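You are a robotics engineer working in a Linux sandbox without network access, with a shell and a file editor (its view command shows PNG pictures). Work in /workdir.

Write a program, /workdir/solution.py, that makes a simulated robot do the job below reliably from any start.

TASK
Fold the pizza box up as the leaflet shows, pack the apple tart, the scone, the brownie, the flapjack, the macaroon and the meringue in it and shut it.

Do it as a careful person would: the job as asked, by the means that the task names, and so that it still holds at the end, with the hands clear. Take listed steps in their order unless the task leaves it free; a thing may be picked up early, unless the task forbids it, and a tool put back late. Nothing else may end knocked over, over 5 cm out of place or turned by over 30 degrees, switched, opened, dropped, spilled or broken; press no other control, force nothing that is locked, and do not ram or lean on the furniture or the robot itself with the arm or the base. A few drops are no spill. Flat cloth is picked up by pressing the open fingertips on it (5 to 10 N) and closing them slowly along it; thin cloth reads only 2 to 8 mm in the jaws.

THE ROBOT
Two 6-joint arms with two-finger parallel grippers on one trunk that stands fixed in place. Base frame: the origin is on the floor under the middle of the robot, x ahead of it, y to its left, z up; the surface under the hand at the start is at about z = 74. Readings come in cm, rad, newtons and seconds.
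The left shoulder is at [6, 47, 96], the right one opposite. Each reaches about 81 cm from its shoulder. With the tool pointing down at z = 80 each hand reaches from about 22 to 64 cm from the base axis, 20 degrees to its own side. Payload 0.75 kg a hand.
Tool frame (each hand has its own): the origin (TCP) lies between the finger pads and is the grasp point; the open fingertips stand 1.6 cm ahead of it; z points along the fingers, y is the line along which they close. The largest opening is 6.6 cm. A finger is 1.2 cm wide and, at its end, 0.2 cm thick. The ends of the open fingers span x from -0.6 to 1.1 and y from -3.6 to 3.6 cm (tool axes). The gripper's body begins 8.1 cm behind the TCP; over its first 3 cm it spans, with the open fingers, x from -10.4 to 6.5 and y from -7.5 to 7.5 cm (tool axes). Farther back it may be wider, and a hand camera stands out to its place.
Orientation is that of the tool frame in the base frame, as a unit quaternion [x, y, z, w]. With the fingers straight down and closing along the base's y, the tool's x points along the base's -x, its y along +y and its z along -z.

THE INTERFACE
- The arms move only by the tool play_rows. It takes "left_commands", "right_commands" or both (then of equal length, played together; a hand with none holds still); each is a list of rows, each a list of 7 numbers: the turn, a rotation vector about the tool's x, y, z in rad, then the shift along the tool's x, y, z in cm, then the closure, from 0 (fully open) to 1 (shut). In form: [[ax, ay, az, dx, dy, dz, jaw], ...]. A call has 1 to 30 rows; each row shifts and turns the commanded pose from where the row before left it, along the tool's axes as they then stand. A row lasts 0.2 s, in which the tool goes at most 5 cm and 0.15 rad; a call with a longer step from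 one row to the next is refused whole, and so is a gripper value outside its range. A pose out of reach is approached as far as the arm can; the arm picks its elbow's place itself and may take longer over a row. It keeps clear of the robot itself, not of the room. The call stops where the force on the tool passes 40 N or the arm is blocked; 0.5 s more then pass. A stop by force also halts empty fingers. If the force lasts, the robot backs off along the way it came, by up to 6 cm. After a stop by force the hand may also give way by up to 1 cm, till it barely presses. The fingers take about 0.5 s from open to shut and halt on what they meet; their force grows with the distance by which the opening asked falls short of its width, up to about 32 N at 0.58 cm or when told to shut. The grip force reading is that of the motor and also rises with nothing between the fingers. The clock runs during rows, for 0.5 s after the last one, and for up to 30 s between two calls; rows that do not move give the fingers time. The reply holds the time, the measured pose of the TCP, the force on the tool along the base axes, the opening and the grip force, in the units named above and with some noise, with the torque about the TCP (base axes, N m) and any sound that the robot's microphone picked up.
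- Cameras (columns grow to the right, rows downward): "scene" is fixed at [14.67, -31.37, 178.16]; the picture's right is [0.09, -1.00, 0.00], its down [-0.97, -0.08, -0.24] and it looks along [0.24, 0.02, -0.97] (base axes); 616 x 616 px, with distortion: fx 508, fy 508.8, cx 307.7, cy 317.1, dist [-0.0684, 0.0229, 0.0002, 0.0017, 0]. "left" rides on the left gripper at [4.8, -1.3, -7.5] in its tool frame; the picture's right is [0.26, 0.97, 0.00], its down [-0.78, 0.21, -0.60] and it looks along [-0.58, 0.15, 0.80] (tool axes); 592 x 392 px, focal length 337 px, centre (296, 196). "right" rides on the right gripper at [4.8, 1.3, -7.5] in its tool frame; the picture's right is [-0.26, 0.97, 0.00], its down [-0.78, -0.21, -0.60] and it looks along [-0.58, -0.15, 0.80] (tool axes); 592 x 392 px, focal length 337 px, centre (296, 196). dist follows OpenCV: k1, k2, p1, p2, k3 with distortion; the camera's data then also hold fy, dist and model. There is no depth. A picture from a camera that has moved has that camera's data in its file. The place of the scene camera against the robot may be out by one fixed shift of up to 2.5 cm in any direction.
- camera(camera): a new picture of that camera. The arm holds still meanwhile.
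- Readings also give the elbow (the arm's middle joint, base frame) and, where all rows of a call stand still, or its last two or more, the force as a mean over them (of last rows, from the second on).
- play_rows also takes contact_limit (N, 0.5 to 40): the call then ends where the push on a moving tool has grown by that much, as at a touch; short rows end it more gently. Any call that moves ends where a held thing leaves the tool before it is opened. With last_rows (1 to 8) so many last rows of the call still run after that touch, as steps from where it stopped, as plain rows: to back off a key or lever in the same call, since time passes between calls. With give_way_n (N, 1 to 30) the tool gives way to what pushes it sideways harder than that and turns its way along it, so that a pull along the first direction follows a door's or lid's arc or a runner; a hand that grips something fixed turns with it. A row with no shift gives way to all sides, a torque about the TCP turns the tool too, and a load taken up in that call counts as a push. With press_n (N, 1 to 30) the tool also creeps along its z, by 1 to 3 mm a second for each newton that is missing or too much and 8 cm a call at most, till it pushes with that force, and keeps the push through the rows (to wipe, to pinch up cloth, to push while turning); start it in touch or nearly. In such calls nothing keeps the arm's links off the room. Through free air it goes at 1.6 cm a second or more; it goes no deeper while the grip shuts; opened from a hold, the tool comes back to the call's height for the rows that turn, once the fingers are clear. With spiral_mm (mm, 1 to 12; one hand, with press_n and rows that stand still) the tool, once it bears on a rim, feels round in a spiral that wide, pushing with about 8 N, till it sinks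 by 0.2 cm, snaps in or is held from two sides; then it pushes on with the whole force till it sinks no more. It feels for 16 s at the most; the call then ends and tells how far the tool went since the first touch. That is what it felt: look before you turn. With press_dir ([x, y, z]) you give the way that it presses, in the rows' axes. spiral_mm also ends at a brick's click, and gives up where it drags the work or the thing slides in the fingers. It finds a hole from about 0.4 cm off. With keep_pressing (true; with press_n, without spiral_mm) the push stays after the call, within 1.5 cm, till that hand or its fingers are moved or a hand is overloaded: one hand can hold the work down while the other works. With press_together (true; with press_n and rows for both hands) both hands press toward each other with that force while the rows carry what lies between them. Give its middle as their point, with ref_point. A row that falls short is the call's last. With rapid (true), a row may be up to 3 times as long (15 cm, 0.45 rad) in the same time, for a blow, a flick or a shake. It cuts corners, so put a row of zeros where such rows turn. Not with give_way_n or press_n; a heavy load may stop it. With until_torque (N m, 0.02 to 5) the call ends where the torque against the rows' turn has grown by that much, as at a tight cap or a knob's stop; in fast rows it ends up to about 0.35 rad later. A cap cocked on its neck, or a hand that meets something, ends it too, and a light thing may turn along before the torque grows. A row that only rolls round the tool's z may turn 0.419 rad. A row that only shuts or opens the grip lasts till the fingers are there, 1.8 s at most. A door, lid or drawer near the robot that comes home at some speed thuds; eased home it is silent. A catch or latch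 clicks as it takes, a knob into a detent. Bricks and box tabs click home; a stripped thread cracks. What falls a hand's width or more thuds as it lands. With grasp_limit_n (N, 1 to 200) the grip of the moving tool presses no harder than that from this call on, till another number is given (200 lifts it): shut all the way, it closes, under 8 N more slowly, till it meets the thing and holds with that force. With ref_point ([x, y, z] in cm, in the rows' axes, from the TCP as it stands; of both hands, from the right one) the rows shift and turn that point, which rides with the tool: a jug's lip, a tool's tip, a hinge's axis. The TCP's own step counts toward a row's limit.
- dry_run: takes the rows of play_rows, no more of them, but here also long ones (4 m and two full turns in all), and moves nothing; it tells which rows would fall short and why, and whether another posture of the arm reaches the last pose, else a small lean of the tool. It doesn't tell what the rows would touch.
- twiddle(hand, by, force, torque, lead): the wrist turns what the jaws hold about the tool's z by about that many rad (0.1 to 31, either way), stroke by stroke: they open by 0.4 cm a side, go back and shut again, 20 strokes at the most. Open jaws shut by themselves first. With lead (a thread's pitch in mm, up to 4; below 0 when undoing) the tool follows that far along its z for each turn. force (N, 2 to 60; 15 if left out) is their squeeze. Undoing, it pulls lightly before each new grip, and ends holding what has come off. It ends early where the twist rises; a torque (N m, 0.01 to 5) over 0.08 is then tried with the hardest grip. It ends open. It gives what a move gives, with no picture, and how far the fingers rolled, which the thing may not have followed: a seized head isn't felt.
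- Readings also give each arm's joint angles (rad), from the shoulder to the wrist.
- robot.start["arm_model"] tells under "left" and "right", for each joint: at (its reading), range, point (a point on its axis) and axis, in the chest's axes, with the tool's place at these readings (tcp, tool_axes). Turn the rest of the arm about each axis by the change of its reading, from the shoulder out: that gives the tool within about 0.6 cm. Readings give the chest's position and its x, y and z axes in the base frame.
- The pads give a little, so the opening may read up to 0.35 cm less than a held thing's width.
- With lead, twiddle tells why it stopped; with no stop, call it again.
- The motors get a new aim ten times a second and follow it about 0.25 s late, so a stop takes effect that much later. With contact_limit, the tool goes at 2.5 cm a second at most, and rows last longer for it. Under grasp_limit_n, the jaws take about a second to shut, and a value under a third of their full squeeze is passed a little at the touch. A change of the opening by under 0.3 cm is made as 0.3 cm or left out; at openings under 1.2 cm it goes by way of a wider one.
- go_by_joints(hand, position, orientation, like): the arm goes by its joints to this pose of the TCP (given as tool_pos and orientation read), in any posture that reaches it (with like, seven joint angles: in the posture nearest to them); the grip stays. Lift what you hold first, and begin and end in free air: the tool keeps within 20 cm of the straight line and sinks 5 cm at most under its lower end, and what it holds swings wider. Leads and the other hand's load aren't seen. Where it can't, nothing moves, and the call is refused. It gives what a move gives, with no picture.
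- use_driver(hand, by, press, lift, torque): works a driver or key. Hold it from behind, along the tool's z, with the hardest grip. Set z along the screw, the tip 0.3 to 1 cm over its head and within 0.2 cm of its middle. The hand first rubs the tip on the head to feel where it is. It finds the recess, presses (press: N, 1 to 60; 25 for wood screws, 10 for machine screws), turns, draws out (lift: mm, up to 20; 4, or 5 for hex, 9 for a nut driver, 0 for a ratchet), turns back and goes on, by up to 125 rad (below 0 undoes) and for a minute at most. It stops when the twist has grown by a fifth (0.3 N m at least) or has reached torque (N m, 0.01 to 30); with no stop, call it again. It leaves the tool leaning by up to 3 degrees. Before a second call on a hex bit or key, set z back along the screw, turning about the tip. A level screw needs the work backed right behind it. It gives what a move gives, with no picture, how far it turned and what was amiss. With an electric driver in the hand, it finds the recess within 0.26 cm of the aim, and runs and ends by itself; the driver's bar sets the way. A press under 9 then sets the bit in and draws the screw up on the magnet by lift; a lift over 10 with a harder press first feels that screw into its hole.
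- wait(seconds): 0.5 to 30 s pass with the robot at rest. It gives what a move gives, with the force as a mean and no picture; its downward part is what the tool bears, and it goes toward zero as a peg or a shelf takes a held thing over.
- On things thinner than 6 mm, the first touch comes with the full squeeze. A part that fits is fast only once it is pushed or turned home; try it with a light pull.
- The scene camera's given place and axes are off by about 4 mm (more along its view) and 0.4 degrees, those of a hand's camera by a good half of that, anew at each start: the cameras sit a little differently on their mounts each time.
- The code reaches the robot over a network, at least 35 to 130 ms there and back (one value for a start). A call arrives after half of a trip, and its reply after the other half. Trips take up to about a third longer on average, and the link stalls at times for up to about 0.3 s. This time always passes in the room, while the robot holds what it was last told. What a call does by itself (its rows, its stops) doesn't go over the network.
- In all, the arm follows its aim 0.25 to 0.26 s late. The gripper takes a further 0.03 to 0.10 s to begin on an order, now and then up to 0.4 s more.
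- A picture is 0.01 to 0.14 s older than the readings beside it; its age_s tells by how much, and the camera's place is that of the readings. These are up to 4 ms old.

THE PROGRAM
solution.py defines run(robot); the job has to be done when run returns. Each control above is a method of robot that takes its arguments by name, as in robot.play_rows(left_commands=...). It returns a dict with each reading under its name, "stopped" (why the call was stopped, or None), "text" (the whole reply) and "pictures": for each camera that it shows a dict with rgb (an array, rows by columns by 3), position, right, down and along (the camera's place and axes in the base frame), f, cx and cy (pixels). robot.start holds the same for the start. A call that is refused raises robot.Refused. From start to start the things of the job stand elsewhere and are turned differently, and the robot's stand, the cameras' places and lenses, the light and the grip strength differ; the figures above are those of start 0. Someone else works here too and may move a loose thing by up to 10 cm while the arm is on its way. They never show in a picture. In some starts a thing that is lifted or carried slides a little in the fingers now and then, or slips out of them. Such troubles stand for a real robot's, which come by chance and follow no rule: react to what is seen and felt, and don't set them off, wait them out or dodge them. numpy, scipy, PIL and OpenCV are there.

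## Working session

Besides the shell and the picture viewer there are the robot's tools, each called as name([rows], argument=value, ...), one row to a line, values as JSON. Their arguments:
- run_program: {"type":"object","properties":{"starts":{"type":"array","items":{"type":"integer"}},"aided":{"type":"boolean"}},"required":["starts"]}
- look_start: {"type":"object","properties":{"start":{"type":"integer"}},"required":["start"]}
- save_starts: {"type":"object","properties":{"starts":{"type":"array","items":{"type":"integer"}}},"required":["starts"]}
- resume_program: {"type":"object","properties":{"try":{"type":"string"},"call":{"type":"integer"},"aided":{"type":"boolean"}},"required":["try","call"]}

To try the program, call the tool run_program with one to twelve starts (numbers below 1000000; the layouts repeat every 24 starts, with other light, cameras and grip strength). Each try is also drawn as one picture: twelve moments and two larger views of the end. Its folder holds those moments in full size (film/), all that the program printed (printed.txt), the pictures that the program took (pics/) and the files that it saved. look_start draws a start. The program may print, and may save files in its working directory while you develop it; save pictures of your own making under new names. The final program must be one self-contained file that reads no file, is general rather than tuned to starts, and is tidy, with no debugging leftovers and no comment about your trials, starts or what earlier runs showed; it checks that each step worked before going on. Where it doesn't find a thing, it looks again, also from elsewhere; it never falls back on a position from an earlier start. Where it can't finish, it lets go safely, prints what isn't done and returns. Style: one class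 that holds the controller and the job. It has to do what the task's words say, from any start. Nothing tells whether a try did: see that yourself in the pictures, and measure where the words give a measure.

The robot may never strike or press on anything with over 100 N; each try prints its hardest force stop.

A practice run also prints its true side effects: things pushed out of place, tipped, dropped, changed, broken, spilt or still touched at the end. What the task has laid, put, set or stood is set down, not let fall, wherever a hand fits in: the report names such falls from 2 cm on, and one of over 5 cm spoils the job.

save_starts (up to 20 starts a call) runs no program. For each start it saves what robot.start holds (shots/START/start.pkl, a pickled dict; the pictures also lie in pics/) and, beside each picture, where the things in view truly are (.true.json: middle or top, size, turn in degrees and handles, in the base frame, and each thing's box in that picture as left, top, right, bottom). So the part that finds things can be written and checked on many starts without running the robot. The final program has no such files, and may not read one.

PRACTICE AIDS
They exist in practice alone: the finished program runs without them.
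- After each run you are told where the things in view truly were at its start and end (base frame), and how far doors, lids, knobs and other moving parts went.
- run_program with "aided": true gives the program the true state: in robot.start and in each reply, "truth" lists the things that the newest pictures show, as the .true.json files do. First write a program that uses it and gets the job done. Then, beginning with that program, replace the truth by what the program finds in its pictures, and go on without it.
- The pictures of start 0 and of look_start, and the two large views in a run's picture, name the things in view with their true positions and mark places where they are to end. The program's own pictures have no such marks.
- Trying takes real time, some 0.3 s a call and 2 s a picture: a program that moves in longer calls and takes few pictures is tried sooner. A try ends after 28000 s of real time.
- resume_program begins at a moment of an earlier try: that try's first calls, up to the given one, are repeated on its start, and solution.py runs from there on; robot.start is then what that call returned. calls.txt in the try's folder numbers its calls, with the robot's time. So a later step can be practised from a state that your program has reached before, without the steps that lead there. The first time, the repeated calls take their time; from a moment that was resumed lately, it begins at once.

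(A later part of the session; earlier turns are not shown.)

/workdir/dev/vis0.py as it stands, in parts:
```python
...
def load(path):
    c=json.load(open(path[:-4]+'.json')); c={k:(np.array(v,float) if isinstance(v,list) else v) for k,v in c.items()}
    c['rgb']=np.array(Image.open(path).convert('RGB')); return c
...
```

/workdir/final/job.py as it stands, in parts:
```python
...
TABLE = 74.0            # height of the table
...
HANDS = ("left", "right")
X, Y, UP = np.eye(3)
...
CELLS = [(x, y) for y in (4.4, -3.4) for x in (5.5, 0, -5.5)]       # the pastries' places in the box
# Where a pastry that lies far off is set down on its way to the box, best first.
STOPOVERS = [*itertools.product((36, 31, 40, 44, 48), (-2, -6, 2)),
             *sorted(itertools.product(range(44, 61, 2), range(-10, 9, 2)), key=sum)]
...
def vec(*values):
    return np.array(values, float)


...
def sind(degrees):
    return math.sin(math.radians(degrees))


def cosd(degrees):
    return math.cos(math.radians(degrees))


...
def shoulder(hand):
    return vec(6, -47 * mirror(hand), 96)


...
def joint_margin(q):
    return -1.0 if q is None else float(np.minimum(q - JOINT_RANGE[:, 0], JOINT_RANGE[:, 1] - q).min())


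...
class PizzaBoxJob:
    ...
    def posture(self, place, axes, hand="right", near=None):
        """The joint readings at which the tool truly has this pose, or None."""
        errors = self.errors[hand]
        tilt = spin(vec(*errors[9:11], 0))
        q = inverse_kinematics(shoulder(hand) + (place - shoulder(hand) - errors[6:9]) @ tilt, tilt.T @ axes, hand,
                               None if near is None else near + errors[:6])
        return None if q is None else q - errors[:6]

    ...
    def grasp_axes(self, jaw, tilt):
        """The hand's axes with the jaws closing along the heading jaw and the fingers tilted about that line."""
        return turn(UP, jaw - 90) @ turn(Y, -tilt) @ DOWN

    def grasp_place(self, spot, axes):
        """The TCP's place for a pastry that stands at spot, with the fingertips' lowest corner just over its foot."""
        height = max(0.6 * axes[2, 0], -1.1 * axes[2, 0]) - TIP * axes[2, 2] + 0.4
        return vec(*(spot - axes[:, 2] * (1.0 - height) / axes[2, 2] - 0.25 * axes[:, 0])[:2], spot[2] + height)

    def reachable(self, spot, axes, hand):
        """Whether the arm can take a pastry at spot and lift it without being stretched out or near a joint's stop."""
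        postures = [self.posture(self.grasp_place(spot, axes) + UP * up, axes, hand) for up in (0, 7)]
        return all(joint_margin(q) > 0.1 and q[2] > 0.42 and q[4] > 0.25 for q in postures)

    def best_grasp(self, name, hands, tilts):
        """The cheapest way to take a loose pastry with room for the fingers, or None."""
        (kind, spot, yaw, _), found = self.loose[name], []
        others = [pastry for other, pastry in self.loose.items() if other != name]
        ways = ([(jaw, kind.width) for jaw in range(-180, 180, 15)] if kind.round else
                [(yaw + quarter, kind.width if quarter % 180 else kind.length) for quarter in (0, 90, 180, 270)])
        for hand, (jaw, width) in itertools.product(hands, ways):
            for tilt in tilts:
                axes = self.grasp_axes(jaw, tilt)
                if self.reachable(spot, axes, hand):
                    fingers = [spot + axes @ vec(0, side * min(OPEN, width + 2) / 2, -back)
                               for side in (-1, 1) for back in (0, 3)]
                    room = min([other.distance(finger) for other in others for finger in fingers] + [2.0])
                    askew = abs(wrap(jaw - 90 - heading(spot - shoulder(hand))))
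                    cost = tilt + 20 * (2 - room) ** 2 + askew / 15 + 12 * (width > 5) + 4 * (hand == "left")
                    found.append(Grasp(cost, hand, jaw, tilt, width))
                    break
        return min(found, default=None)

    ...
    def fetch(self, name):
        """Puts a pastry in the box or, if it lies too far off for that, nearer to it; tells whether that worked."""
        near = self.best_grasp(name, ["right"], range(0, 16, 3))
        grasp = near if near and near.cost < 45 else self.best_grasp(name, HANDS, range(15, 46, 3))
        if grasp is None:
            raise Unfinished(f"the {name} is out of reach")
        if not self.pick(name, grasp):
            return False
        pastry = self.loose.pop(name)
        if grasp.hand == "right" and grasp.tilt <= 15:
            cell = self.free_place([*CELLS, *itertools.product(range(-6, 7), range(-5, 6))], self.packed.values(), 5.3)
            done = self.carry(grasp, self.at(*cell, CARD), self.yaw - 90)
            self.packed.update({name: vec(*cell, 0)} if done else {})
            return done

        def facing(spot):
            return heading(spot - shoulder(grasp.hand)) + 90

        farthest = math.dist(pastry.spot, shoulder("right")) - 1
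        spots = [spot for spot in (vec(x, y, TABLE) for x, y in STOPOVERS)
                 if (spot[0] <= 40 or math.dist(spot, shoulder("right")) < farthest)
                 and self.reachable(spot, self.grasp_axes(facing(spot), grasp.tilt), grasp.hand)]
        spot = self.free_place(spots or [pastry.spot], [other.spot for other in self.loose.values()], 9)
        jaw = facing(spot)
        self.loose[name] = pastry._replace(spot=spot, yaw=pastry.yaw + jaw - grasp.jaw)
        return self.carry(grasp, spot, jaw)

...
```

```bash
cd /workdir && ls shots | tr '\n' ' '; ls shots/0 shots/0/* | head -30; python3 - <<'E'
import json,glob
f=glob.glob('shots/0/**/*scene*.true.json',recursive=True)[0]
d=json.load(open(f)); print(str(d)[:1500])
E
sed -n 520,790p final/job.py
```

```text
0 1 10 11 12 13 14 15 16 17 18 19 2 20 21 22 23 3 4 5 6 7 8 9 shots/0/start.pkl

shots/0:
pics
start.pkl

shots/0/pics:
000_left.json
000_left.png
000_left.true.json
000_right.json
000_right.png
000_right.true.json
000_scene.json
000_scene.png
000_scene.true.json
{'time_s': 0.0, 'things': [{'name': 'pizza box', 'centre': [38.3, -37.9, 74.1], 'size': [19.3, 20.3, 0.3], 'yaw': 162.0, 'tilt': 0, 'foot_top_z': [74.0, 74.3], 'box': [284, 271, 387, 389]}, {'name': 'apple tart', 'centre': [32.2, 6.3, 74.9], 'size': [4.6, 4.6, 1.8], 'yaw': -103.0, 'tilt': 0, 'foot_top_z': [74.0, 75.8], 'box': [122, 326, 145, 347]}, {'name': 'pizza box inside', 'top': [38.3, -38.0, 74.3], 'size': [16.6, 16.6], 'yaw': 162.0}, {'name': 'scone', 'centre': [34.4, -3.4, 75.2], 'size': [4.3, 4.3, 2.5], 'yaw': -33.0, 'tilt': 0, 'foot_top_z': [74.0, 76.5], 'box': [169, 319, 192, 340]}, {'name': 'brownie', 'centre': [43.6, 3.1, 75.0], 'size': [4.0, 4.0, 2.1], 'yaw': -72.0, 'tilt': 0, 'foot_top_z': [74.0, 76.1], 'box': [145, 273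, 168, 297]}, {'name': 'flapjack', 'centre': [35.6, -11.9, 74.9], 'size': [5.2, 3.0, 1.9], 'yaw': 0.0, 'tilt': 0, 'foot_top_z': [74.0, 75.9], 'box': [212, 314, 230, 341]}, {'name': 'macaroon', 'centre': [44.0, -8.9, 75.2], 'size': [4.2, 4.2, 2.5], 'yaw': -82.0, 'tilt': 0, 'foot_top_z': [74.0, 76.5], 'box': [202, 278, 224, 299]}, {'name': 'meringue', 'centre': [54.5, -7.8, 75.2], 'size': [4.2, 4.2, 2.5], 'yaw': -95.0, 'tilt': 0, 'foot_top_z': [74.0, 76.5], 'box': [205, 232, 225, 252]}, {'name': 'pizza box right side', 'centre': [26.8, -34.0, 74.1], 'moves': 'turns', 'axis': [0.31, 0.95, 0.0], 'pivot': [29.1, -34.8, 74.1], 'now': 0.0, 'shut_open': [90.0, 0.0], 'box': [276, 350, 375, 410]}, {'name': 'pizza box back wall', 'centre': [34.3, -49.9, 74.
        return self.move(aim(place + by, axes, opening), hand=hand, **options)

    def grip(self, opening, hand="right", **options):
        place, axes, push = self.goal[hand]
        return self.move(aim(place, axes, opening, push), hand=hand, loaded=True, **options)

    def pause(self, seconds):
        self.reading = self.listen(self.robot.wait(seconds=seconds))

    def travel(self, place, axes, hand="right", opening=None, floor=9.5):
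        """Goes to a pose through the air, by the joints, with the TCP at least floor cm over the table."""
        now, now_axes = self.pose(hand)
        start, end = (vec(*p[:2], max(p[2], TABLE + floor)) for p in (now, place))
        first, last = self.solve(start, now_axes, hand, self.joints(hand)), self.solve(end, axes, hand)
        way = [aim(start, now_axes)] if start[2] > now[2] + 0.1 else []
        count = math.ceil(max(np.abs(last - first).max() / 0.11, np.linalg.norm(end - start) / 3.5, 1))
        for part in np.arange(1, count + 1) / count:
            on_way, way_axes = true_pose(first + (last - first) * part, hand, self.errors[hand])
            on_way[2] = max(on_way[2], TABLE + floor)
            way.append(aim(on_way, way_axes, opening))
        return self.move(*way, aim(place, axes, opening), hand=hand, step=4.0, swing=7.5)

    def park(self, hand, choice=0):
        """Takes a hand out of the other one's way and out of the scene camera's view of the work."""
        place, axes = self.parking[hand][choice]
        for _ in range(3):
            if np.linalg.norm(self.pose(hand)[0] - place) > 3:
                self.travel(place, axes, hand, floor=max(16, self.headroom()))

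    # ---------------------------------------------------------------- seeing the box

    def at(self, x, y, z=0.0):
        return self.centre + turn(UP, self.yaw) @ vec(x, y, z)

    def on_box(self, point):
        return (point - self.centre) @ turn(UP, self.yaw)

    def camera_pose(self, q, hand, errors):
        (place, axes), mount = true_pose(q, hand, errors), self.mount[hand]
        return {"place": place + axes @ (mount.place + errors[11:14]), "axes": axes @ spin(errors[14:]) @ mount.axes}

    def view(self, camera):
        view = pinhole(self.listen(self.robot.camera(camera=camera))["pictures"][camera])
        if camera == "scene":
            return self.without_arms(view._replace(**self.scene_pose))
        return view._replace(**self.camera_pose(self.joints(camera), camera, self.errors[camera]))

    def without_arms(self, view):
        """The picture with what the arms hide left out."""
        hidden = np.zeros(view.colours.shape[:2], np.uint8)
        for hand in HANDS:
            for ball in arm_balls(self.joints(hand) + self.errors[hand][:6], hand):
                radius = ball[3] * view.f / ((ball[:3] - view.place) @ view.axes[:, 2])
                cv2.circle(hidden, view.pixels(ball[:3]).astype(int).tolist(), int(radius), 1, -1)
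        view.colours[hidden > 0] = math.nan
        return view

    def view_of(self, focus, axes, hand, height):
        """A picture of a point with the hand's axes as given and the fingertips this high; None if out of reach."""
        sight = axes @ unit(vec(-0.4, -0.1 * mirror(hand), 0.9))
        camera = axes @ self.mount[hand].place
        place = focus - camera - sight * (TABLE + height + TIP + camera[2] - focus[2]) / -sight[2]
        q = self.posture(place, axes, hand)
        if joint_margin(q) < 0.12 or q[2] < 0.35 or q[4] < 0.2 or place[0] < 26:
            return None
        self.travel(place, axes, hand, opening=OPEN, floor=min(height, self.headroom()))
        self.pause(0.5)
        return self.view(hand)

    def overviews(self):
        """Pictures of the whole table from the right hand's camera."""
        for focus in (vec(x, y, TABLE) for y in (0, -18, -40, 8, -9, -29) for x in (38, 54, 27)):
            roll, height = turn(UP, heading(focus - shoulder("right"))), max(24, self.headroom())
            tries = (self.view_of(focus, roll @ turn(Y, -lean) @ DOWN, "right", height) for lean in (-12, 0, 12, 24))
            yield from itertools.islice(filter(None, tries), 1)

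    def headroom(self):
        """The height over the table at which the TCP passes over the box."""
        frames = panel_frames(self.angles)
        return max(9.5, self.folded(frames, np.arange(len(RIM_PANEL)), RIM_PLACE)[:, 2].max() + 4)

    def card_distance(self, view, frames, pixels):
        """How far from the camera the rays through these pixels meet the folded card."""
        rays, nearest = view.rays(pixels), np.full(len(pixels), np.inf)
        for name, (axes, shift) in frames.items():
            start, way, (corners, _, normals) = (view.place - shift) @ axes, rays @ axes, EDGES[name]
            for face in (0, CARD):
                distance = (face - start[2]) / np.where(np.abs(way[:, 2]) < 1e-6, 1e-6, way[:, 2])
                met = start + way * distance[:, None]
                inside = (met @ normals.T <= np.sum(corners * normals, axis=1)).all(axis=1)
                nearest = np.where(inside & (distance > 0), np.minimum(nearest, distance), nearest)
        return nearest

    def folded(self, frames, which, points, shifted=True):
        axes, shifts = (np.array(part)[RIM_PANEL[which]] for part in zip(*frames.values()))
        return np.einsum("nij,nj->ni", axes, points) + shifts * shifted

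    def outline(self, view, angles):
        """The rim points that show as edges.

        Returns their numbers, flat places, pixels and normals, and which of them have the table behind them."""
        frames, every = panel_frames(angles), np.arange(len(RIM_PANEL))
        places = self.folded(frames, every, RIM_PLACE)
        pixels = view.pixels(places)
        along, outward, face = (view.pixels(places + self.folded(frames, every, way, False)) - pixels for way in
                                (0.1 * np.cross(RIM_NORMAL, UP), 0.1 * RIM_NORMAL, np.tile(CARD * UP, (len(every), 1))))
        normals = along[:, ::-1] * (1, -1) / (np.linalg.norm(along, axis=1, keepdims=True) + 1e-9)
        normals *= np.where(np.sum(normals * outward, axis=1, keepdims=True) < 0, -1, 1)
        upper = np.sum(normals * face, axis=1, keepdims=True) > 0
        pixels, distance = pixels + upper * face, np.linalg.norm(places - view.place, axis=1)
        size = vec(*view.colours.shape[1::-1])
        which = np.flatnonzero((np.abs(pixels - size / 2) < size / 2 - 4).all(axis=1))
        step = normals[which] * view.f / distance[which, None]
        before, behind, beyond = (self.card_distance(view, frames, pixels[which] + step * cm) - distance[which]
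                                  for cm in (-0.06, 0.1, 0.45))
        shown = (before > -1) & (behind > 1.2) & (beyond > 1.2)
        which = which[shown]
        return (which, RIM_PLACE[which] + upper[which] * CARD * UP, pixels[which], normals[which],
                np.isinf(behind[shown]) & np.isinf(beyond[shown]))

    def edge_layers(self, view):
        """How yellow and how bright each pixel is; what the black fingers hide is left out."""
        red, green, blue = np.moveaxis(view.colours, -1, 0)
        layers = np.dstack([1.7 * green - blue - 0.7 * red, (red + green) / 2])
        dark = (red < np.nanpercentile(red, 85) - 1.05) & (layers[..., 0] < np.nanpercentile(layers[..., 0], 85))
        brush = np.ones((9, 9), np.uint8)
        fingers = cv2.dilate(cv2.morphologyEx(dark.astype(np.uint8), cv2.MORPH_OPEN, brush), brush)
        layers[fingers > 0] = math.nan
        return layers

    def edge_strength(self, layers, pixels, normals, on_table, reach):
        """How much of an edge there is at each whole pixel from -reach to reach along the normals."""
        steps = np.arange(-reach - 2, reach + 3)[None, :, None]
        along = normals[:, ::-1] * (1, -1)
        profile = np.mean([sample(layers, (pixels + side * along)[:, None] + steps * normals[:, None])
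                           for side in (-2, 0, 2)], axis=0)
        drop = (profile[:, :-4] + profile[:, 1:-3] - profile[:, 3:-1] - profile[:, 4:]) / 2
        return np.where(on_table[:, None], drop[..., 0] / 0.15, np.abs(drop[..., 1]) / 0.3)

    def fit_box(self, view, pivot, pose, angles, free, doubt, reaches, unknown=()):
        """Moves the box and the free creases till the model's edges lie on those of the picture.

        pose is the box's (axes, origin); it tips about the pivot. doubt is how far off the pose (cm, degrees) and each
        free crease may be. Panels that hang on an unknown crease are left out."""
        layers, change = self.edge_layers(view), np.zeros(len(doubt))

        def changed(by):
            tip = spin(np.radians(vec(*by[3:5], 0)))
            return ((tip @ turn(UP, by[5]) @ pose[0], pivot + tip @ (pose[1] + by[:3] - pivot)),
                    {**angles, **{name: angles[name] + more for name, more in zip(free, by[6:])}})

        def offsets(by):
            to_pose, to_angles = changed(by)
            moved = view.seen_from(*to_pose).pixels(self.folded(panel_frames(to_angles), which, places))
            return np.sum((moved - pixels) * normals, axis=1)

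        for reach in reaches:
            now_pose, now_angles = changed(change)
            which, places, pixels, normals, on_table = self.outline(view.seen_from(*now_pose), now_angles)
            if len(which) < 20:
                return Fit(pose, angles, 0.0, *np.zeros((3, 0)))
            strength = self.edge_strength(layers, pixels, normals, on_table, reach)
            clear = np.isfinite(strength[:, reach]) & ~hanging_on(unknown)[RIM_PANEL[which]]
            strength = np.nan_to_num(strength)
            best = np.argmax(strength[:, 1:-1] * (1 - 0.4 * np.linspace(-1, 1, 2 * reach - 1) ** 2), axis=1) + 1
            before, peak, after = (strength[np.arange(len(best)), best + side] for side in (-1, 0, 1))
            curvature = np.maximum(4 * peak - 2 * before - 2 * after, 1e-3)
            found = best - reach + np.clip((after - before) / curvature, -1, 1)
            weight = np.clip((peak - 0.25) / 0.35, 0, 1) * clear * np.where(on_table | (reach < 10), 1, 0.1)
            here = offsets(change)
            slopes = np.column_stack([(offsets(change + 0.01 * one) - here) / 0.01 for one in np.eye(len(doubt))])
            step = np.zeros(len(doubt))
            for scale in np.geomspace(reach, max(reach / 6, 0.8), 6):
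                robust = weight / (1 + ((found - here - slopes @ step) / scale) ** 2) / (4 * scale ** 2 + 4)
                step = np.linalg.solve(slopes.T @ (slopes * robust[:, None]) + np.diag(doubt ** -2.0),
                                       slopes.T @ (robust * (found - here)) - change / doubt ** 2)
            change += step
        matched = clear & (peak > 0.35) & (np.abs(found - here - slopes @ step) < 1.6)
        pose, angles = changed(change)
        return Fit(pose, angles, np.sum(matched & on_table) / (np.sum(clear & on_table) + 12),
                   self.folded(panel_frames(angles), which, places)[matched],
                   (pixels + found[:, None] * normals)[matched], normals[matched])

    def agreement(self, view, layers, angles):
        """How well the picture bears out the edges that the box would show with these crease angles."""
        _, _, pixels, normals, on_table = self.outline(view, angles)
        strength = self.edge_strength(layers, pixels, normals, on_table, 3) * (1 - np.linspace(-0.7, 0.7, 7) ** 2)
        return float(np.nansum(np.clip(strength.max(axis=1), 0, 0.8) - 0.3))

    def read_box(self, view, focus, free):
        """The box's exact pose, and the angles of the free creases within their ranges, from a hand's picture."""
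        layers, angles, pose = self.edge_layers(view), self.angles, (turn(UP, self.yaw), self.centre)
        doubt = vec(0.25, 0.25, 0.08, 0.15, 0.15, 0.6, *[5] * len(free))
        pose = self.fit_box(view, focus, pose, angles, [], doubt[:6], (10, 6, 4), free).pose
        for name, (least, most) in [*free.items()] * min(len(free), 2):
            tries = [{**angles, name: angle} for angle in np.arange(least, most + 1, 3.0)]
            angles = max(tries, key=lambda one: self.agreement(view.seen_from(*pose), layers, one))
        return self.fit_box(view, focus, pose, angles, list(free), doubt, (6, 4, 4))

    def look(self, x, y, facing, free=(), height=17, slant=np.eye(3), steady=False):
        """Measures the box anew, looking at its point (x, y) along facing (in its own frame) or from elsewhere.

        A steady box has just been found or is held: the scene camera is not asked, and fewer edges will do."""
        missed, located = 0, steady
        for lean, more, higher in itertools.product((0, 15, 30), (0, 180, 45, -45, 90, -90), (0, 6)):
            if not located:
                located = self.find_box(unknown=free, park=missed > 1)
            focus, ahead = self.at(x, y), turn(UP, self.yaw + facing + more) @ X
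            axes = turn(np.cross(unit(focus - shoulder("right")), UP), lean) @ slant @ turn(UP, heading(ahead)) @ DOWN
            view = self.view_of(focus - 4 * ahead, axes, "right", height + higher)
            if view is None:
                continue
            fit = self.read_box(view, focus, dict(free))
            if fit.quality > 0.5 - 0.04 * (missed + 4 * steady):
                self.adopt(fit)
                return fit.quality
            missed, located = missed + 1, steady
            if missed > 7:
                break
        raise Unfinished("the box could not be made out")

    def search_box(self, view, angles, unknown, radius, turned):
        """Finds the box in a picture of the scene camera, within radius cm and turned degrees of where it was."""
        cell, half = 0.5, 84
        ground = grid(self.centre, round(radius / cell) + half, cell)
        yellow = sample(self.edge_layers(view)[..., 0], view.pixels(ground))
        table = np.nanpercentile(yellow[np.abs(ground[..., 0] - 48) < 24], 30)
        card = np.nan_to_num(np.clip((yellow - table) / 0.2, 0, 1), nan=0.3)
        seen = view.seen_from(turn(UP, self.yaw), self.centre)
        which, _, pixels, normals, on_table = self.outline(seen, angles)
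        used = on_table & ~hanging_on(unknown)[RIM_PANEL[which]]
        outward = normals * seen.f / np.linalg.norm(seen.place)
        rays = [seen.rays((pixels + side * outward)[used]) for side in (-0.8, 0.8)]
        inside, outside = (seen.place - way * seen.place[2] / way[:, 2:] for way in rays)
        found = []
        for yaw in self.yaw + np.arange(-turned, turned + 1, 3):
            pattern = np.zeros((2 * half + 1, 2 * half + 1), np.float32)
            for points, sign in ((inside, 1), (outside, -1)):
                cells = np.clip(np.round((points @ turn(UP, yaw).T)[:, :2] / cell).astype(int), -half, half) + half
                np.add.at(pattern, tuple(cells.T), sign)
            scores = cv2.matchTemplate(card, pattern, cv2.TM_CCORR)
            found.append((scores.max(), yaw, *ground[half:, half:][np.unravel_index(scores.argmax(), scores.shape)]))
        _, yaw, *centre = max(found)
        doubt = vec(1, 1, 0.01 if self.scene_pose else 1, 0.02, 0.02, 3)
        return self.fit_box(view, vec(*centre), (turn(UP, yaw), vec(*centre)), angles, [], doubt, (8, 5, 4), unknown)

    def adopt(self, fit):
        self.centre, self.yaw, self.angles = vec(*fit.pose[1][:2], TABLE), heading(fit.pose[0][:, 0]), fit.angles

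    def find_box(self, guesses=({},), unknown=(), park=True, by_hand=True):
        """Finds the box with the scene camera, in the guessed shape that fits best; returns the picture and the fit.

        Panels that hang on an unknown crease are left out. Where the box is not made out, the arms go out of the way,
        the search widens and at last the right hand's camera is asked."""
        def views():
            for attempt in range(0 if not park else 1 if self.scene_pose else 2, 5):
                for hand in HANDS if attempt else ():
                    self.park(hand, -1 if attempt == 3 else 0)
                yield attempt, self.view("scene")
            if by_hand:
                yield from ((2, view) for view in self.overviews())

        unknown = [*unknown, *(ear for ear in EARS if self.angles[PANELS[ear].parent] > 5)]
        for attempt, view in views():
            bounds = ((5, 12), (13, 45), (40, 75 if self.scene_pose else 180))[min(attempt, 2)]
            fits = (self.search_box(view, {**self.angles, **guess}, unknown, *bounds) for guess in guesses)
            layers = self.edge_layers(view)
            fit = max(fits, key=lambda one: self.agreement(view.seen_from(*one.pose), layers, one.angles))
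            if fit.quality > (0.55, 0.4, 0.4, 0.33, 0.28)[attempt] and len(fit.points) > 50:
                self.adopt(fit)
                return view, fit
```

```bash
cd /workdir && python3 - <<'E'
import json,glob,math
names=['apple tart','scone','brownie','flapjack','macaroon','meringue']
for k in range(24):
    d=json.load(open(f'shots/{k}/pics/000_scene.true.json'))
    P={t['name']:t['centre'][:2] for t in d['things'] if t['name'] in names}
    far=sorted(P.items(),key=lambda t:-math.dist(t[1],(6,-47)))[:3]
    print(k,len(P),[(n[:5],p,round(math.dist(p,(6,-47))),round(math.dist(p,(6,47)))) for n,p in far])
E
sed -n 405,520p final/job.py
```

```text
0 6 [('brown', [43.6, 3.1], 63, 58), ('merin', [54.5, -7.8], 62, 73), ('apple', [32.2, 6.3], 59, 48)]
1 6 [('macar', [45.9, 5.6], 66, 57), ('brown', [44.8, -1.5], 60, 62), ('flapj', [51.9, -14.7], 56, 77)]
2 6 [('macar', [58.7, 5.1], 74, 67), ('brown', [48.9, 3.2], 66, 61), ('merin', [60.7, -10.4], 66, 79)]
3 6 [('macar', [51.4, 5.2], 69, 62), ('brown', [45.0, 5.3], 65, 57), ('merin', [53.5, -7.0], 62, 72)]
4 6 [('macar', [56.3, 8.9], 75, 63), ('brown', [47.3, 7.9], 69, 57), ('merin', [56.4, -3.6], 67, 71)]
5 6 [('macar', [58.8, -7.7], 66, 76), ('brown', [44.7, 5.3], 65, 57), ('merin', [50.1, -2.5], 63, 66)]
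6 6 [('macar', [54.4, 4.3], 71, 65), ('merin', [55.0, -1.9], 67, 69), ('brown', [45.4, 2.9], 64, 59)]
7 6 [('macar', [58.6, 3.4], 73, 68), ('merin', [50.7, 2.9], 67, 63), ('brown', [43.7, 4.6], 64, 57)]
8 6 [('macar', [57.4, -1.6], 69, 71), ('brown', [45.4, 1.5], 62, 60), ('merin', [54.1, -10.4], 60, 75)]
9 6 [('macar', [58.0, 3.3], 72, 68), ('brown', [49.2, 6.7], 69, 59), ('flapj', [49.5, 0.7], 65, 64)]
10 6 [('macar', [61.3, 4.9], 76, 70), ('brown', [50.5, 8.3], 71, 59), ('apple', [40.4, 8.7], 65, 51)]
11 6 [('macar', [57.2, 2.8], 71, 68), ('brown', [44.5, 4.8], 65, 57), ('merin', [51.3, -3.8], 63, 68)]
12 6 [('macar', [53.0, -1.2], 66, 67), ('merin', [55.0, -11.3], 61, 76), ('brown', [43.1, -2.2], 58, 62)]
13 6 [('macar', [60.5, 4.2], 75, 69), ('merin', [57.9, -2.8], 68, 72), ('brown', [49.6, 3.5], 67, 62)]
14 6 [('brown', [48.0, 4.8], 67, 60), ('merin', [56.5, -5.8], 65, 73), ('apple', [41.2, 5.9], 64, 54)]
15 6 [('macar', [60.4, -5.2], 69, 75), ('merin', [51.4, -3.0], 63, 68), ('brown', [43.7, 1.0], 61, 59)]
16 6 [('macar', [59.1, 7.7], 76, 66), ('brown', [48.9, 5.7], 68, 60), ('merin', [54.9, -8.5], 62, 74)]
17 6 [('macar', [55.6, 6.7], 73, 64), ('brown', [48.5, 3.8], 66, 61), ('merin', [56.9, -7.2], 65, 74)]
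18 6 [('macar', [51.9, -1.0], 65, 66), ('brown', [44.5, 1.8], 62, 59), ('merin', [51.3, -8.8], 59, 72)]
19 6 [('macar', [52.5, 2.5], 68, 64), ('merin', [55.8, -6.5], 64, 73), ('brown', [45.1, 3.5], 64, 58)]
20 6 [('macar', [54.7, 1.6], 69, 67), ('merin', [55.1, -9.8], 62, 75), ('brown', [43.4, 0.5], 60, 60)]
21 6 [('macar', [59.3, 2.0], 72, 70), ('brown', [48.5, 5.8], 68, 59), ('apple', [39.5, 8.8], 65, 51)]
22 6 [('macar', [59.3, 3.2], 73, 69), ('merin', [60.7, -3.7], 70, 75), ('brown', [47.5, 8.1], 69, 57)]
23 6 [('macar', [61.8, -6.1], 69, 77), ('apple', [42.0, 11.0], 68, 51), ('brown', [43.1, 2.2], 62, 58)]

    def joints(self, hand="right"):
        listed = np.delete(np.array(self.reading[hand + "_joint angles"], float), 2)
        exact = inverse_kinematics(*self.read_pose(hand), hand, listed)
        return listed if exact is None or np.abs(exact - listed).max() > 0.03 else exact

    def pose(self, hand="right"):
        return true_pose(self.joints(hand), hand, self.errors[hand])

    def fingertip(self, finger, hand="right"):
        place, axes = self.pose(hand)
        return place + axes @ vec(0, finger * self.opening(hand) / 2, TIP)

    def opening(self, hand="right"):
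        return self.reading[hand + "_opening"]

    def force(self, hand="right"):
        return np.array(self.reading.get(hand + "_mean force", self.reading[hand + "_wrist_force"]), float)

    def posture(self, place, axes, hand="right", near=None):
        """The joint readings at which the tool truly has this pose, or None."""
        errors = self.errors[hand]
        tilt = spin(vec(*errors[9:11], 0))
        q = inverse_kinematics(shoulder(hand) + (place - shoulder(hand) - errors[6:9]) @ tilt, tilt.T @ axes, hand,
                               None if near is None else near + errors[:6])
        return None if q is None else q - errors[:6]

    def solve(self, place, axes, hand, near=None):
        """The joint readings for a pose or, where it is just out of reach, for one a little nearer to the shoulder."""
        inward = unit(shoulder(hand) - place + HAND * axes[:, 2])
        for nearer in (0, 0.5, 1, 2, 3):
            q = self.posture(place + nearer * inward, axes, hand, near)
            if q is not None:
                return q
        raise Unfinished("a place is out of the arm's reach")

    def strain(self, q, hand, push):
        return joint_strain(q + self.errors[hand][:6], hand, push)

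    def command_for(self, q, hand):
        """The pose to command so that the soft joints come to rest at q."""
        return forward_kinematics(q - gravity_sag(q) + JOINT_LAG * self.drag[hand], hand)

    def rebase(self, hand):
        """Takes a free hand's measured pose as the start of its next move."""
        q = self.joints(hand)
        told = inverse_kinematics(*self.command[hand], hand, q) if hand in self.command else None
        if told is not None:
            stood = np.abs(q - self.was[hand]) < 0.006
            self.drag[hand] = np.where(stood, np.clip((told + gravity_sag(q) - q) / JOINT_LAG, -1, 1), self.drag[hand])
        self.goal[hand] = (*self.pose(hand), np.zeros(3))
        self.command[hand] = self.command_for(q, hand)

    def feel(self, hand="right"):
        """Takes a pressing hand's measured pose and push as the start of its next move.

        Returns by how much the joints' command lies beyond what these two explain."""
        q, push = self.joints(hand), -self.force(hand)
        self.goal[hand] = (*self.pose(hand), push)
        told = inverse_kinematics(*self.command[hand], hand, q)
        return np.zeros(6) if told is None else told - q - self.strain(q, hand, push)

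    def move(self, *waypoints, hand="right", step=3.0, swing=6.5, loaded=False, bias=None, **options):
        """Goes through the waypoints by at most step cm and swing degrees a row; tells whether nothing stopped it.

        A loaded hand goes on from where it was told to be, a free one from where it is."""
        if not loaded:
            self.rebase(hand)
        (place, axes, push), sent, closure = self.goal[hand], self.command[hand], self.closure[hand]
        self.was[hand] = self.joints(hand)
        q = self.solve(place, axes, hand, self.was[hand])
        strained = q + self.strain(q, hand, push)
        rows, states = [], []
        for to_place, to_axes, opening, to_push in waypoints:
            to_closure = closure if opening is None else float(np.clip(1 - opening / OPEN, 0, 1))
            twist = rotvec(axes.T @ to_axes)
            count = math.ceil(max(np.linalg.norm(to_place - place) / step, math.degrees(np.linalg.norm(twist)) / swing,
                                  np.linalg.norm(to_push - push) / 8, 0.5) - 1e-6)
            for part in np.arange(1, count + 1) / count:
                goal = place + (to_place - place) * part, axes @ spin(twist * part), push + (to_push - push) * part
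                q, before = self.solve(*goal[:2], hand, q), strained
                strained = q + self.strain(q, hand, goal[2])
                self.drag[hand] = np.clip(self.drag[hand] + (strained - before) / 0.003, -1, 1)
                command = (self.command_for(strained, hand) if bias is None else
                           forward_kinematics(strained + bias, hand))
                jaw = closure + (to_closure - closure) * part
                roll, way = rotvec(sent[1].T @ command[1]), command[0] - sent[0]
                pieces = math.ceil(max(np.linalg.norm(roll) / 0.148, np.linalg.norm(way) / 4.9, 1))
                for _ in range(pieces):
                    rows.append([float(v) for v in (*(roll / pieces), *(sent[1].T @ way / pieces), jaw)])
                    sent = sent[0] + way / pieces, sent[1] @ spin(roll / pieces)
                    states.append((goal, sent, jaw, self.drag[hand]))
            place, axes, push, closure = to_place, to_axes, to_push, to_closure
        for first in range(0, len(rows), 30):
            batch = rows[first:first + 30]
            self.reading = self.listen(self.robot.play_rows(**{hand + "_commands": batch}, **options))
            self.goal[hand], self.command[hand], self.closure[hand], self.drag[hand] = states[first + len(batch) - 1]
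            if self.reading["stopped"] or "out of reach" in self.reading["text"]:
                self.goal[hand], self.command[hand] = (*self.pose(hand), np.zeros(3)), self.read_pose(hand)
                self.drag[hand] = np.clip(gravity_sag(self.joints(hand)) / JOINT_LAG, -1, 1)
                if self.closure[hand] < 1:
                    self.closure[hand] = float(np.clip(1 - self.opening(hand) / OPEN, 0, 1))
                return False
        return True

    def settle(self, place, axes, hand="right", opening=None, within=0.15, **options):
        """Goes to a pose in free air and corrects what the joints fall short by."""
        for _ in range(3):
            self.move(aim(place, axes, opening), hand=hand, **options)
            if (np.linalg.norm(self.fingertip(0, hand) - place - TIP * axes[:, 2]) < within
                    and np.linalg.norm(rotvec(self.pose(hand)[1].T @ axes)) < 0.015):
                return

    def shift(self, by, hand="right", opening=None, **options):
        place, axes = self.goal[hand][:2] if options.get("loaded") else self.pose(hand)
        return self.move(aim(place + by, axes, opening), hand=hand, **options)
```

```bash
cd /workdir && sed -n 140,185p final/job.py && cat > tmp/reach.py <<'E'
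import sys
exec(open('final/job.py').read())
class H(PizzaBoxJob):
    def __init__(s): s.errors={h:np.zeros(17) for h in HANDS}
j=H()
print('dist: tilts reachable (strict) | q2,q4 at floor and lifted for min tilt')
for d in range(44,80,2):
    spot=shoulder('right')*(1,1,0)+vec(d*cosd(40),d*sind(40),TABLE)
    ok=[t for t in range(0,66,3) if j.reachable(spot,j.grasp_axes(130,t),'right')]
    info=[]
    for t in range(15,66,6):
        a=j.grasp_axes(130,t); qs=[j.posture(j.grasp_place(spot,a)+UP*u,a,'right',near=np.zeros(6)) for u in (0,4,7)]
        info.append(f'{t}:'+('--' if qs[0] is None else '%.2f/%.2f/%.2f'%(qs[0][2],qs[0][4],qs[2][4])))
    print(d,ok[:1],ok[-1:],' '.join(info))
E
python3 tmp/reach.py; grep -n "meringue\|fetch\|pick" runs/099_start94/*.txt | head -20
```

```text
def joint_margin(q):
    return -1.0 if q is None else float(np.minimum(q - JOINT_RANGE[:, 0], JOINT_RANGE[:, 1] - q).min())


def gravity_sag(q):
    """How far the shoulder and the elbow come to rest below their command."""
    pitch = q[1] + q[2] - math.pi / 2
    from_elbow = FOREARM * math.cos(pitch) + 10 * math.cos(pitch + q[4])
    return vec(0, 4.5e-4 * (UPPER_ARM * math.sin(q[1] + ELBOW_OFFSET) + from_elbow), 2e-4 * from_elbow, 0, 0, 0)


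def joint_strain(q, hand, push):
    """How far the joints yield when the fingertips push with this force (N)."""
    def work(angles):
        place, axes = forward_kinematics(angles, hand)
        return (place + TIP * axes[:, 2]) @ push / 100

    if not push.any():
        return np.zeros(6)
    return JOINT_GIVE * vec(*((work(q + 1e-4 * one) - work(q)) / 1e-4 for one in np.eye(6)))


def arm_balls(q, hand):
    """Balls (x, y, z, radius) that cover an arm in this posture."""
    place, axes = forward_kinematics(q, hand)
    elbow = shoulder(hand) + spin(UP * mirror(hand) * q[0]) @ spin(Y * (q[1] + ELBOW_OFFSET)) @ UP * UPPER_ARM
    balls = np.array([(*shoulder(hand), 8), (*elbow, 6.5), (*place - HAND * axes[:, 2], 5),
                      (*place - 10 * axes[:, 2], 8), (*place, 4.5)])
    return np.linspace(balls[:-1], balls[1:], 8).reshape(-1, 4)


def parking_poses(hand, camera):
    """The poses in which an arm may wait, first the one that hides least of the table from a camera."""
    rays = np.array([unit(vec(x, y, TABLE) - camera) for x in range(28, 61, 8) for y in range(-78, 11, 8)])

    def hidden(pose):
        balls = arm_balls(inverse_kinematics(*pose, hand), hand)
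        misses = np.linalg.norm(np.cross(rays[:, None], balls[:, :3] - camera), axis=-1)
        return (misses < balls[:, 3] + 2).any(axis=1).sum()

    return sorted(((vec(x, y, z), turn(UP, yaw) @ DOWN) for x, y, z, yaw in PARKING[hand]), key=hidden)


def aim(place, axes, opening=None, push=0.0):
    """A waypoint: the pose of the TCP, the opening (None keeps it) and the fingertips' push (a number: downward)."""
    return place, axes, opening, -UP * push if np.isscalar(push) else push
dist: tilts reachable (strict) | q2,q4 at floor and lifted for min tilt
44 [0] [18] 15:1.95/0.41/0.60 21:2.04/0.24/0.44 27:2.13/0.07/0.28 33:2.20/-0.11/0.10 39:2.27/-0.30/-0.07 45:2.33/-0.49/-0.26 51:2.38/-0.69/-0.45 57:2.41/-0.89/-0.65 63:2.44/-1.09/-0.86
46 [0] [21] 15:1.86/0.45/0.64 21:1.96/0.28/0.47 27:2.04/0.11/0.31 33:2.12/-0.07/0.14 39:2.19/-0.25/-0.04 45:2.26/-0.44/-0.22 51:2.31/-0.63/-0.41 57:2.34/-0.83/-0.61 63:2.37/-1.02/-0.81
48 [0] [21] 15:1.77/0.50/0.67 21:1.87/0.33/0.51 27:1.96/0.16/0.34 33:2.04/-0.02/0.17 39:2.12/-0.20/-0.00 45:2.18/-0.39/-0.19 51:2.23/-0.58/-0.37 57:2.27/-0.77/-0.57 63:2.30/-0.96/-0.77
50 [0] [24] 15:1.68/0.55/0.72 21:1.78/0.38/0.55 27:1.87/0.20/0.38 33:1.96/0.03/0.21 39:2.03/-0.15/0.03 45:2.10/-0.34/-0.15 51:2.15/-0.53/-0.33 57:2.20/-0.71/-0.52 63:2.23/-0.90/-0.72
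52 [0] [27] 15:1.58/0.60/0.76 21:1.68/0.43/0.59 27:1.78/0.25/0.42 33:1.87/0.07/0.25 39:1.95/-0.11/0.07 45:2.02/-0.29/-0.11 51:2.07/-0.47/-0.29 57:2.12/-0.66/-0.48 63:2.15/-0.84/-0.67
54 [0] [27] 15:1.47/0.66/0.81 21:1.58/0.48/0.64 27:1.69/0.30/0.47 33:1.78/0.12/0.29 39:1.86/-0.06/0.11 45:1.93/-0.24/-0.07 51:1.99/-0.42/-0.25 57:2.04/-0.60/-0.43 63:2.07/-0.79/-0.62
56 [0] [30] 15:1.35/0.71/0.87 21:1.48/0.53/0.69 27:1.59/0.36/0.51 33:1.69/0.18/0.34 39:1.77/-0.00/0.16 45:1.85/-0.19/-0.02 51:1.91/-0.37/-0.21 57:1.96/-0.55/-0.39 63:1.99/-0.73/-0.57
58 [0] [30] 15:1.23/0.78/0.93 21:1.36/0.59/0.74 27:1.48/0.41/0.56 33:1.59/0.23/0.38 39:1.68/0.05/0.20 45:1.76/-0.13/0.02 51:1.82/-0.31/-0.16 57:1.87/-0.49/-0.34 63:1.91/-0.67/-0.53
60 [6] [33] 15:1.08/0.85/1.00 21:1.24/0.66/0.80 27:1.37/0.47/0.62 33:1.48/0.29/0.43 39:1.58/0.10/0.25 45:1.66/-0.08/0.07 51:1.73/-0.26/-0.11 57:1.78/-0.44/-0.30 63:1.83/-0.62/-0.48
62 [12] [36] 15:0.91/0.94/1.08 21:1.10/0.73/0.87 27:1.24/0.54/0.68 33:1.37/0.35/0.49 39:1.47/0.16/0.30 45:1.56/-0.02/0.12 51:1.63/-0.20/-0.06 57:1.69/-0.38/-0.25 63:1.74/-0.56/-0.43
64 [18] [36] 15:0.69/1.05/1.20 21:0.93/0.82/0.95 27:1.10/0.61/0.74 33:1.24/0.41/0.55 39:1.36/0.22/0.36 45:1.45/0.04/0.17 51:1.53/-0.14/-0.01 57:1.59/-0.32/-0.19 63:1.64/-0.50/-0.37
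66 [24] [39] 15:-- 21:0.71/0.93/1.06 27:0.94/0.69/0.83 33:1.10/0.49/0.62 39:1.23/0.29/0.42 45:1.34/0.10/0.23 51:1.42/-0.08/0.04 57:1.49/-0.26/-0.14 63:1.54/-0.44/-0.32
runs/099_start94/printed.txt:1:Not done: packing the pastries, shutting the box: not packed: macaroon, meringue.Traceback (most recent call last):
  File "/workdir/tmp/reach.py", line 13, in <module>
    info.append(f'{t}:'+('--' if qs[0] is None else '%.2f/%.2f/%.2f'%(qs[0][2],qs[0][4],qs[2][4])))
                                                                                        ~~~~~^^^
TypeError: 'NoneType' object is not subscriptable
```

```bash
cd /workdir && cat > tmp/reach.py <<'E'
import sys
exec(open('final/job.py').read())
class H(PizzaBoxJob):
    def __init__(s): s.errors={h:np.zeros(17) for h in HANDS}
j=H()
for d in np.arange(62,78,1.):
    spot=shoulder('right')*(1,1,0)+vec(d*cosd(40),d*sind(40),TABLE)
    ok=[t for t in range(0,66,1) if j.reachable(spot,j.grasp_axes(130,t),'right')]
    info=[]
    for t in range(24,66,6):
        a=j.grasp_axes(130,t); qs=[j.posture(j.grasp_place(spot,a)+UP*u,a,'right',near=np.zeros(6)) for u in (0,4,7)]
        info.append(f'{t}:'+('--' if any(q is None for q in qs) else '%.2f/%.2f/%.2f'%(qs[0][2],qs[0][4],qs[2][4])))
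    print(d,ok[:1],ok[-1:],' '.join(info))
E
python3 tmp/reach.py; ls runs/099_start94; head -c 600 runs/099_start94/calls.txt; python3 - <<'E'
import glob,re
for f in sorted(glob.glob('/workdir/runs/*/log.txt'))[-400:]:
    t=open(f).read()
    m=re.findall(r'Grasp\(cost=[^)]*?\)?, hand=.(\w+)., jaw=[^,]*, tilt=(\d+)',t)
    hi=[(h[0],int(a)) for h,a in m if int(a)>30]
    if hi: print(f.split('/')[3],hi)
E
```

```text
62.0 [10] [36] 24:1.17/0.63/0.77 30:1.31/0.44/0.58 36:1.42/0.25/0.39 42:1.52/0.07/0.21 48:1.60/-0.11/0.03 54:1.66/-0.29/-0.15 60:1.72/-0.47/-0.34
63.0 [13] [37] 24:1.10/0.67/0.81 30:1.24/0.47/0.61 36:1.36/0.28/0.42 42:1.46/0.10/0.24 48:1.55/-0.08/0.05 54:1.61/-0.26/-0.13 60:1.67/-0.44/-0.31
64.0 [16] [38] 24:1.02/0.71/0.85 30:1.17/0.51/0.65 36:1.30/0.32/0.45 42:1.41/0.13/0.26 48:1.49/-0.05/0.08 54:1.56/-0.23/-0.10 60:1.62/-0.41/-0.28
65.0 [19] [39] 24:0.93/0.75/0.89 30:1.10/0.55/0.68 36:1.24/0.35/0.48 42:1.35/0.16/0.29 48:1.44/-0.02/0.11 54:1.51/-0.20/-0.08 60:1.57/-0.38/-0.26
66.0 [22] [40] 24:0.83/0.80/0.94 30:1.02/0.59/0.72 36:1.17/0.39/0.52 42:1.28/0.19/0.32 48:1.38/0.01/0.14 54:1.46/-0.17/-0.05 60:1.52/-0.35/-0.23
67.0 [25] [41] 24:0.72/0.86/1.00 30:0.94/0.63/0.76 36:1.09/0.43/0.55 42:1.22/0.23/0.36 48:1.32/0.04/0.17 54:1.40/-0.14/-0.02 60:1.46/-0.32/-0.20
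68.0 [29] [42] 24:0.57/0.94/1.08 30:0.84/0.68/0.81 36:1.02/0.47/0.59 42:1.15/0.27/0.39 48:1.26/0.08/0.20 54:1.34/-0.11/0.01 60:1.41/-0.29/-0.17
69.0 [32] [43] 24:-- 30:0.72/0.74/0.87 36:0.93/0.51/0.64 42:1.08/0.31/0.43 48:1.19/0.11/0.23 54:1.28/-0.07/0.04 60:1.35/-0.25/-0.14
70.0 [36] [44] 24:-- 30:0.58/0.82/0.95 36:0.83/0.56/0.68 42:0.99/0.35/0.47 48:1.12/0.15/0.27 54:1.22/-0.04/0.07 60:1.29/-0.22/-0.11
71.0 [41] [46] 24:-- 30:-- 36:0.71/0.62/0.74 42:0.91/0.39/0.51 48:1.04/0.19/0.30 54:1.15/-0.00/0.11 60:1.23/-0.18/-0.08
72.0 [47] [47] 24:-- 30:-- 36:0.56/0.70/0.82 42:0.80/0.45/0.56 48:0.96/0.24/0.34 54:1.07/0.04/0.14 60:1.16/-0.15/-0.05
73.0 [] [] 24:-- 30:-- 36:0.22/0.87/0.99 42:0.68/0.51/0.62 48:0.87/0.28/0.39 54:0.99/0.08/0.18 60:1.08/-0.11/-0.01
74.0 [] [] 24:-- 30:-- 36:-- 42:0.52/0.60/0.70 48:0.76/0.34/0.44 54:0.90/0.13/0.23 60:1.01/-0.06/0.03
75.0 [] [] 24:-- 30:-- 36:-- 42:-- 48:0.62/0.41/0.50 54:0.80/0.18/0.28 60:0.92/-0.02/0.07
76.0 [] [] 24:-- 30:-- 36:-- 42:-- 48:0.42/0.52/0.59 54:0.68/0.25/0.33 60:0.82/0.04/0.12
77.0 [] [] 24:-- 30:-- 36:-- 42:-- 48:-- 54:0.51/0.33/0.40 60:0.70/0.10/0.17
calls.txt
film
film.png
pics
printed.txt
solution.py
1 2.6 s play_rows
2 5.2 s play_rows
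3 5.3 s camera
4 7.8 s play_rows
5 8.9 s wait
6 9.0 s camera
7 13.2 s play_rows
8 14.2 s wait
9 14.3 s camera
10 21.0 s play_rows
11 21.8 s play_rows
12 22.9 s wait
13 23.0 s camera
14 29.5 s play_rows
15 30.6 s wait
16 30.7 s camera
17 37.0 s play_rows
18 38.1 s wait
19 38.2 s camera
20 42.0 s play_rows
21 43.0 s wait
22 43.1 s camera
23 45.3 s play_rows
24 46.4 s wait
25 46.5 s camera
26 51.6 s play_rows
27 52.7 s wait
28 52.8 s camera
29 58.6 s play_rows
30 58.7 s camera
31 59.2 s camera
32 63.7 s play_rows
33 64.8 s wait
34 64.9 s camera
35 67.0 s play_r
```

```bash
cd /workdir && cp final/job.py final/job_pre_far.py && python3 - <<'E'
s=open('final/job.py').read()
def rep(a,b):
    global s
    assert s.count(a)==1,a
    s=s.replace(a,b)
rep('''    def reachable(self, spot, axes, hand):
        """Whether the arm can take a pastry at spot and lift it without being stretched out or near a joint's stop."""
        postures = [self.posture(self.grasp_place(spot, axes) + UP * up, axes, hand) for up in (0, 7)]
        return all(joint_margin(q) > 0.1 and q[2] > 0.42 and q[4] > 0.25 for q in postures)

    def best_grasp(self, name, hands, tilts):''','''    def reachable(self, spot, axes, hand, margin):
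        """Whether the arm can take a pastry at spot and lift it without being stretched out or near a joint's stop."""
        postures = [self.posture(self.grasp_place(spot, axes) + UP * up, axes, hand) for up in (0, 7)]
        return all(joint_margin(q) > margin and q[2] > 0.42 and q[4] > 2.5 * margin for q in postures)

    def best_grasp(self, name, hands, tilts, margin=EASY_REACH):''')
rep('''                if self.reachable(spot, axes, hand):''','''                if self.reachable(spot, axes, hand, margin):''')
rep('''        grasp = near if near and near.cost < 45 else self.best_grasp(name, HANDS, range(15, 46, 3))
        if grasp is None:''','''        grasp = near if near and near.cost < 45 else self.best_grasp(name, HANDS, range(15, 43, 3))
        grasp = grasp or self.best_grasp(name, HANDS, range(30, 55, 2), FULL_REACH)
        if grasp is None:''')
rep('''        farthest = math.dist(pastry.spot, shoulder("right")) - 1
        spots = [spot for spot in (vec(x, y, TABLE) for x, y in STOPOVERS)
                 if (spot[0] <= 40 or math.dist(spot, shoulder("right")) < farthest)
                 and self.reachable(spot, self.grasp_axes(facing(spot), grasp.tilt), grasp.hand)]
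''','''        farthest = math.dist(pastry.spot, shoulder("right")) - 1
        spots = [spot for margin in (EASY_REACH, FULL_REACH) for spot in (vec(x, y, TABLE) for x, y in STOPOVERS)
                 if (spot[0] <= 40 or math.dist(spot, shoulder("right")) < farthest)
                 and self.reachable(spot, self.grasp_axes(facing(spot), grasp.tilt), grasp.hand, margin)]
''')
rep('''# Where a pastry that lies far off''','''EASY_REACH, FULL_REACH = 0.1, 0.04      # rad that the joints keep from their stops: as a rule, and at the least
# Where a pastry that lies far off''')
open('final/job.py','w').write(s)
E
grep -n "reachable\|best_grasp" final/job.py final/dev.py; awk 'length>120' final/job.py; time python3 tmp/hops.py final/job.py v
```

```text
final/job.py:1402:    def reachable(self, spot, axes, hand, margin):
final/job.py:1407:    def best_grasp(self, name, hands, tilts, margin=EASY_REACH):
final/job.py:1416:                if self.reachable(spot, axes, hand, margin):
final/job.py:1477:        near = self.best_grasp(name, ["right"], range(0, 16, 3))
final/job.py:1478:        grasp = near if near and near.cost < 45 else self.best_grasp(name, HANDS, range(15, 43, 3))
final/job.py:1479:        grasp = grasp or self.best_grasp(name, HANDS, range(30, 55, 2), FULL_REACH)
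final/job.py:1497:                 and self.reachable(spot, self.grasp_axes(facing(spot), grasp.tilt), grasp.hand, margin)]
layout 94: [10 11  9  9 10 11 11  9  9 11  9 11 11 10  9  9  9 10 11  9]
loops 0 unreachable 0 max picks 11 least room [ 9.9 10.9 11.1 11.4 11.4 11.4 11.4 11.4]
real	0m21.524s
user	0m21.657s
sys	0m0.024s
```

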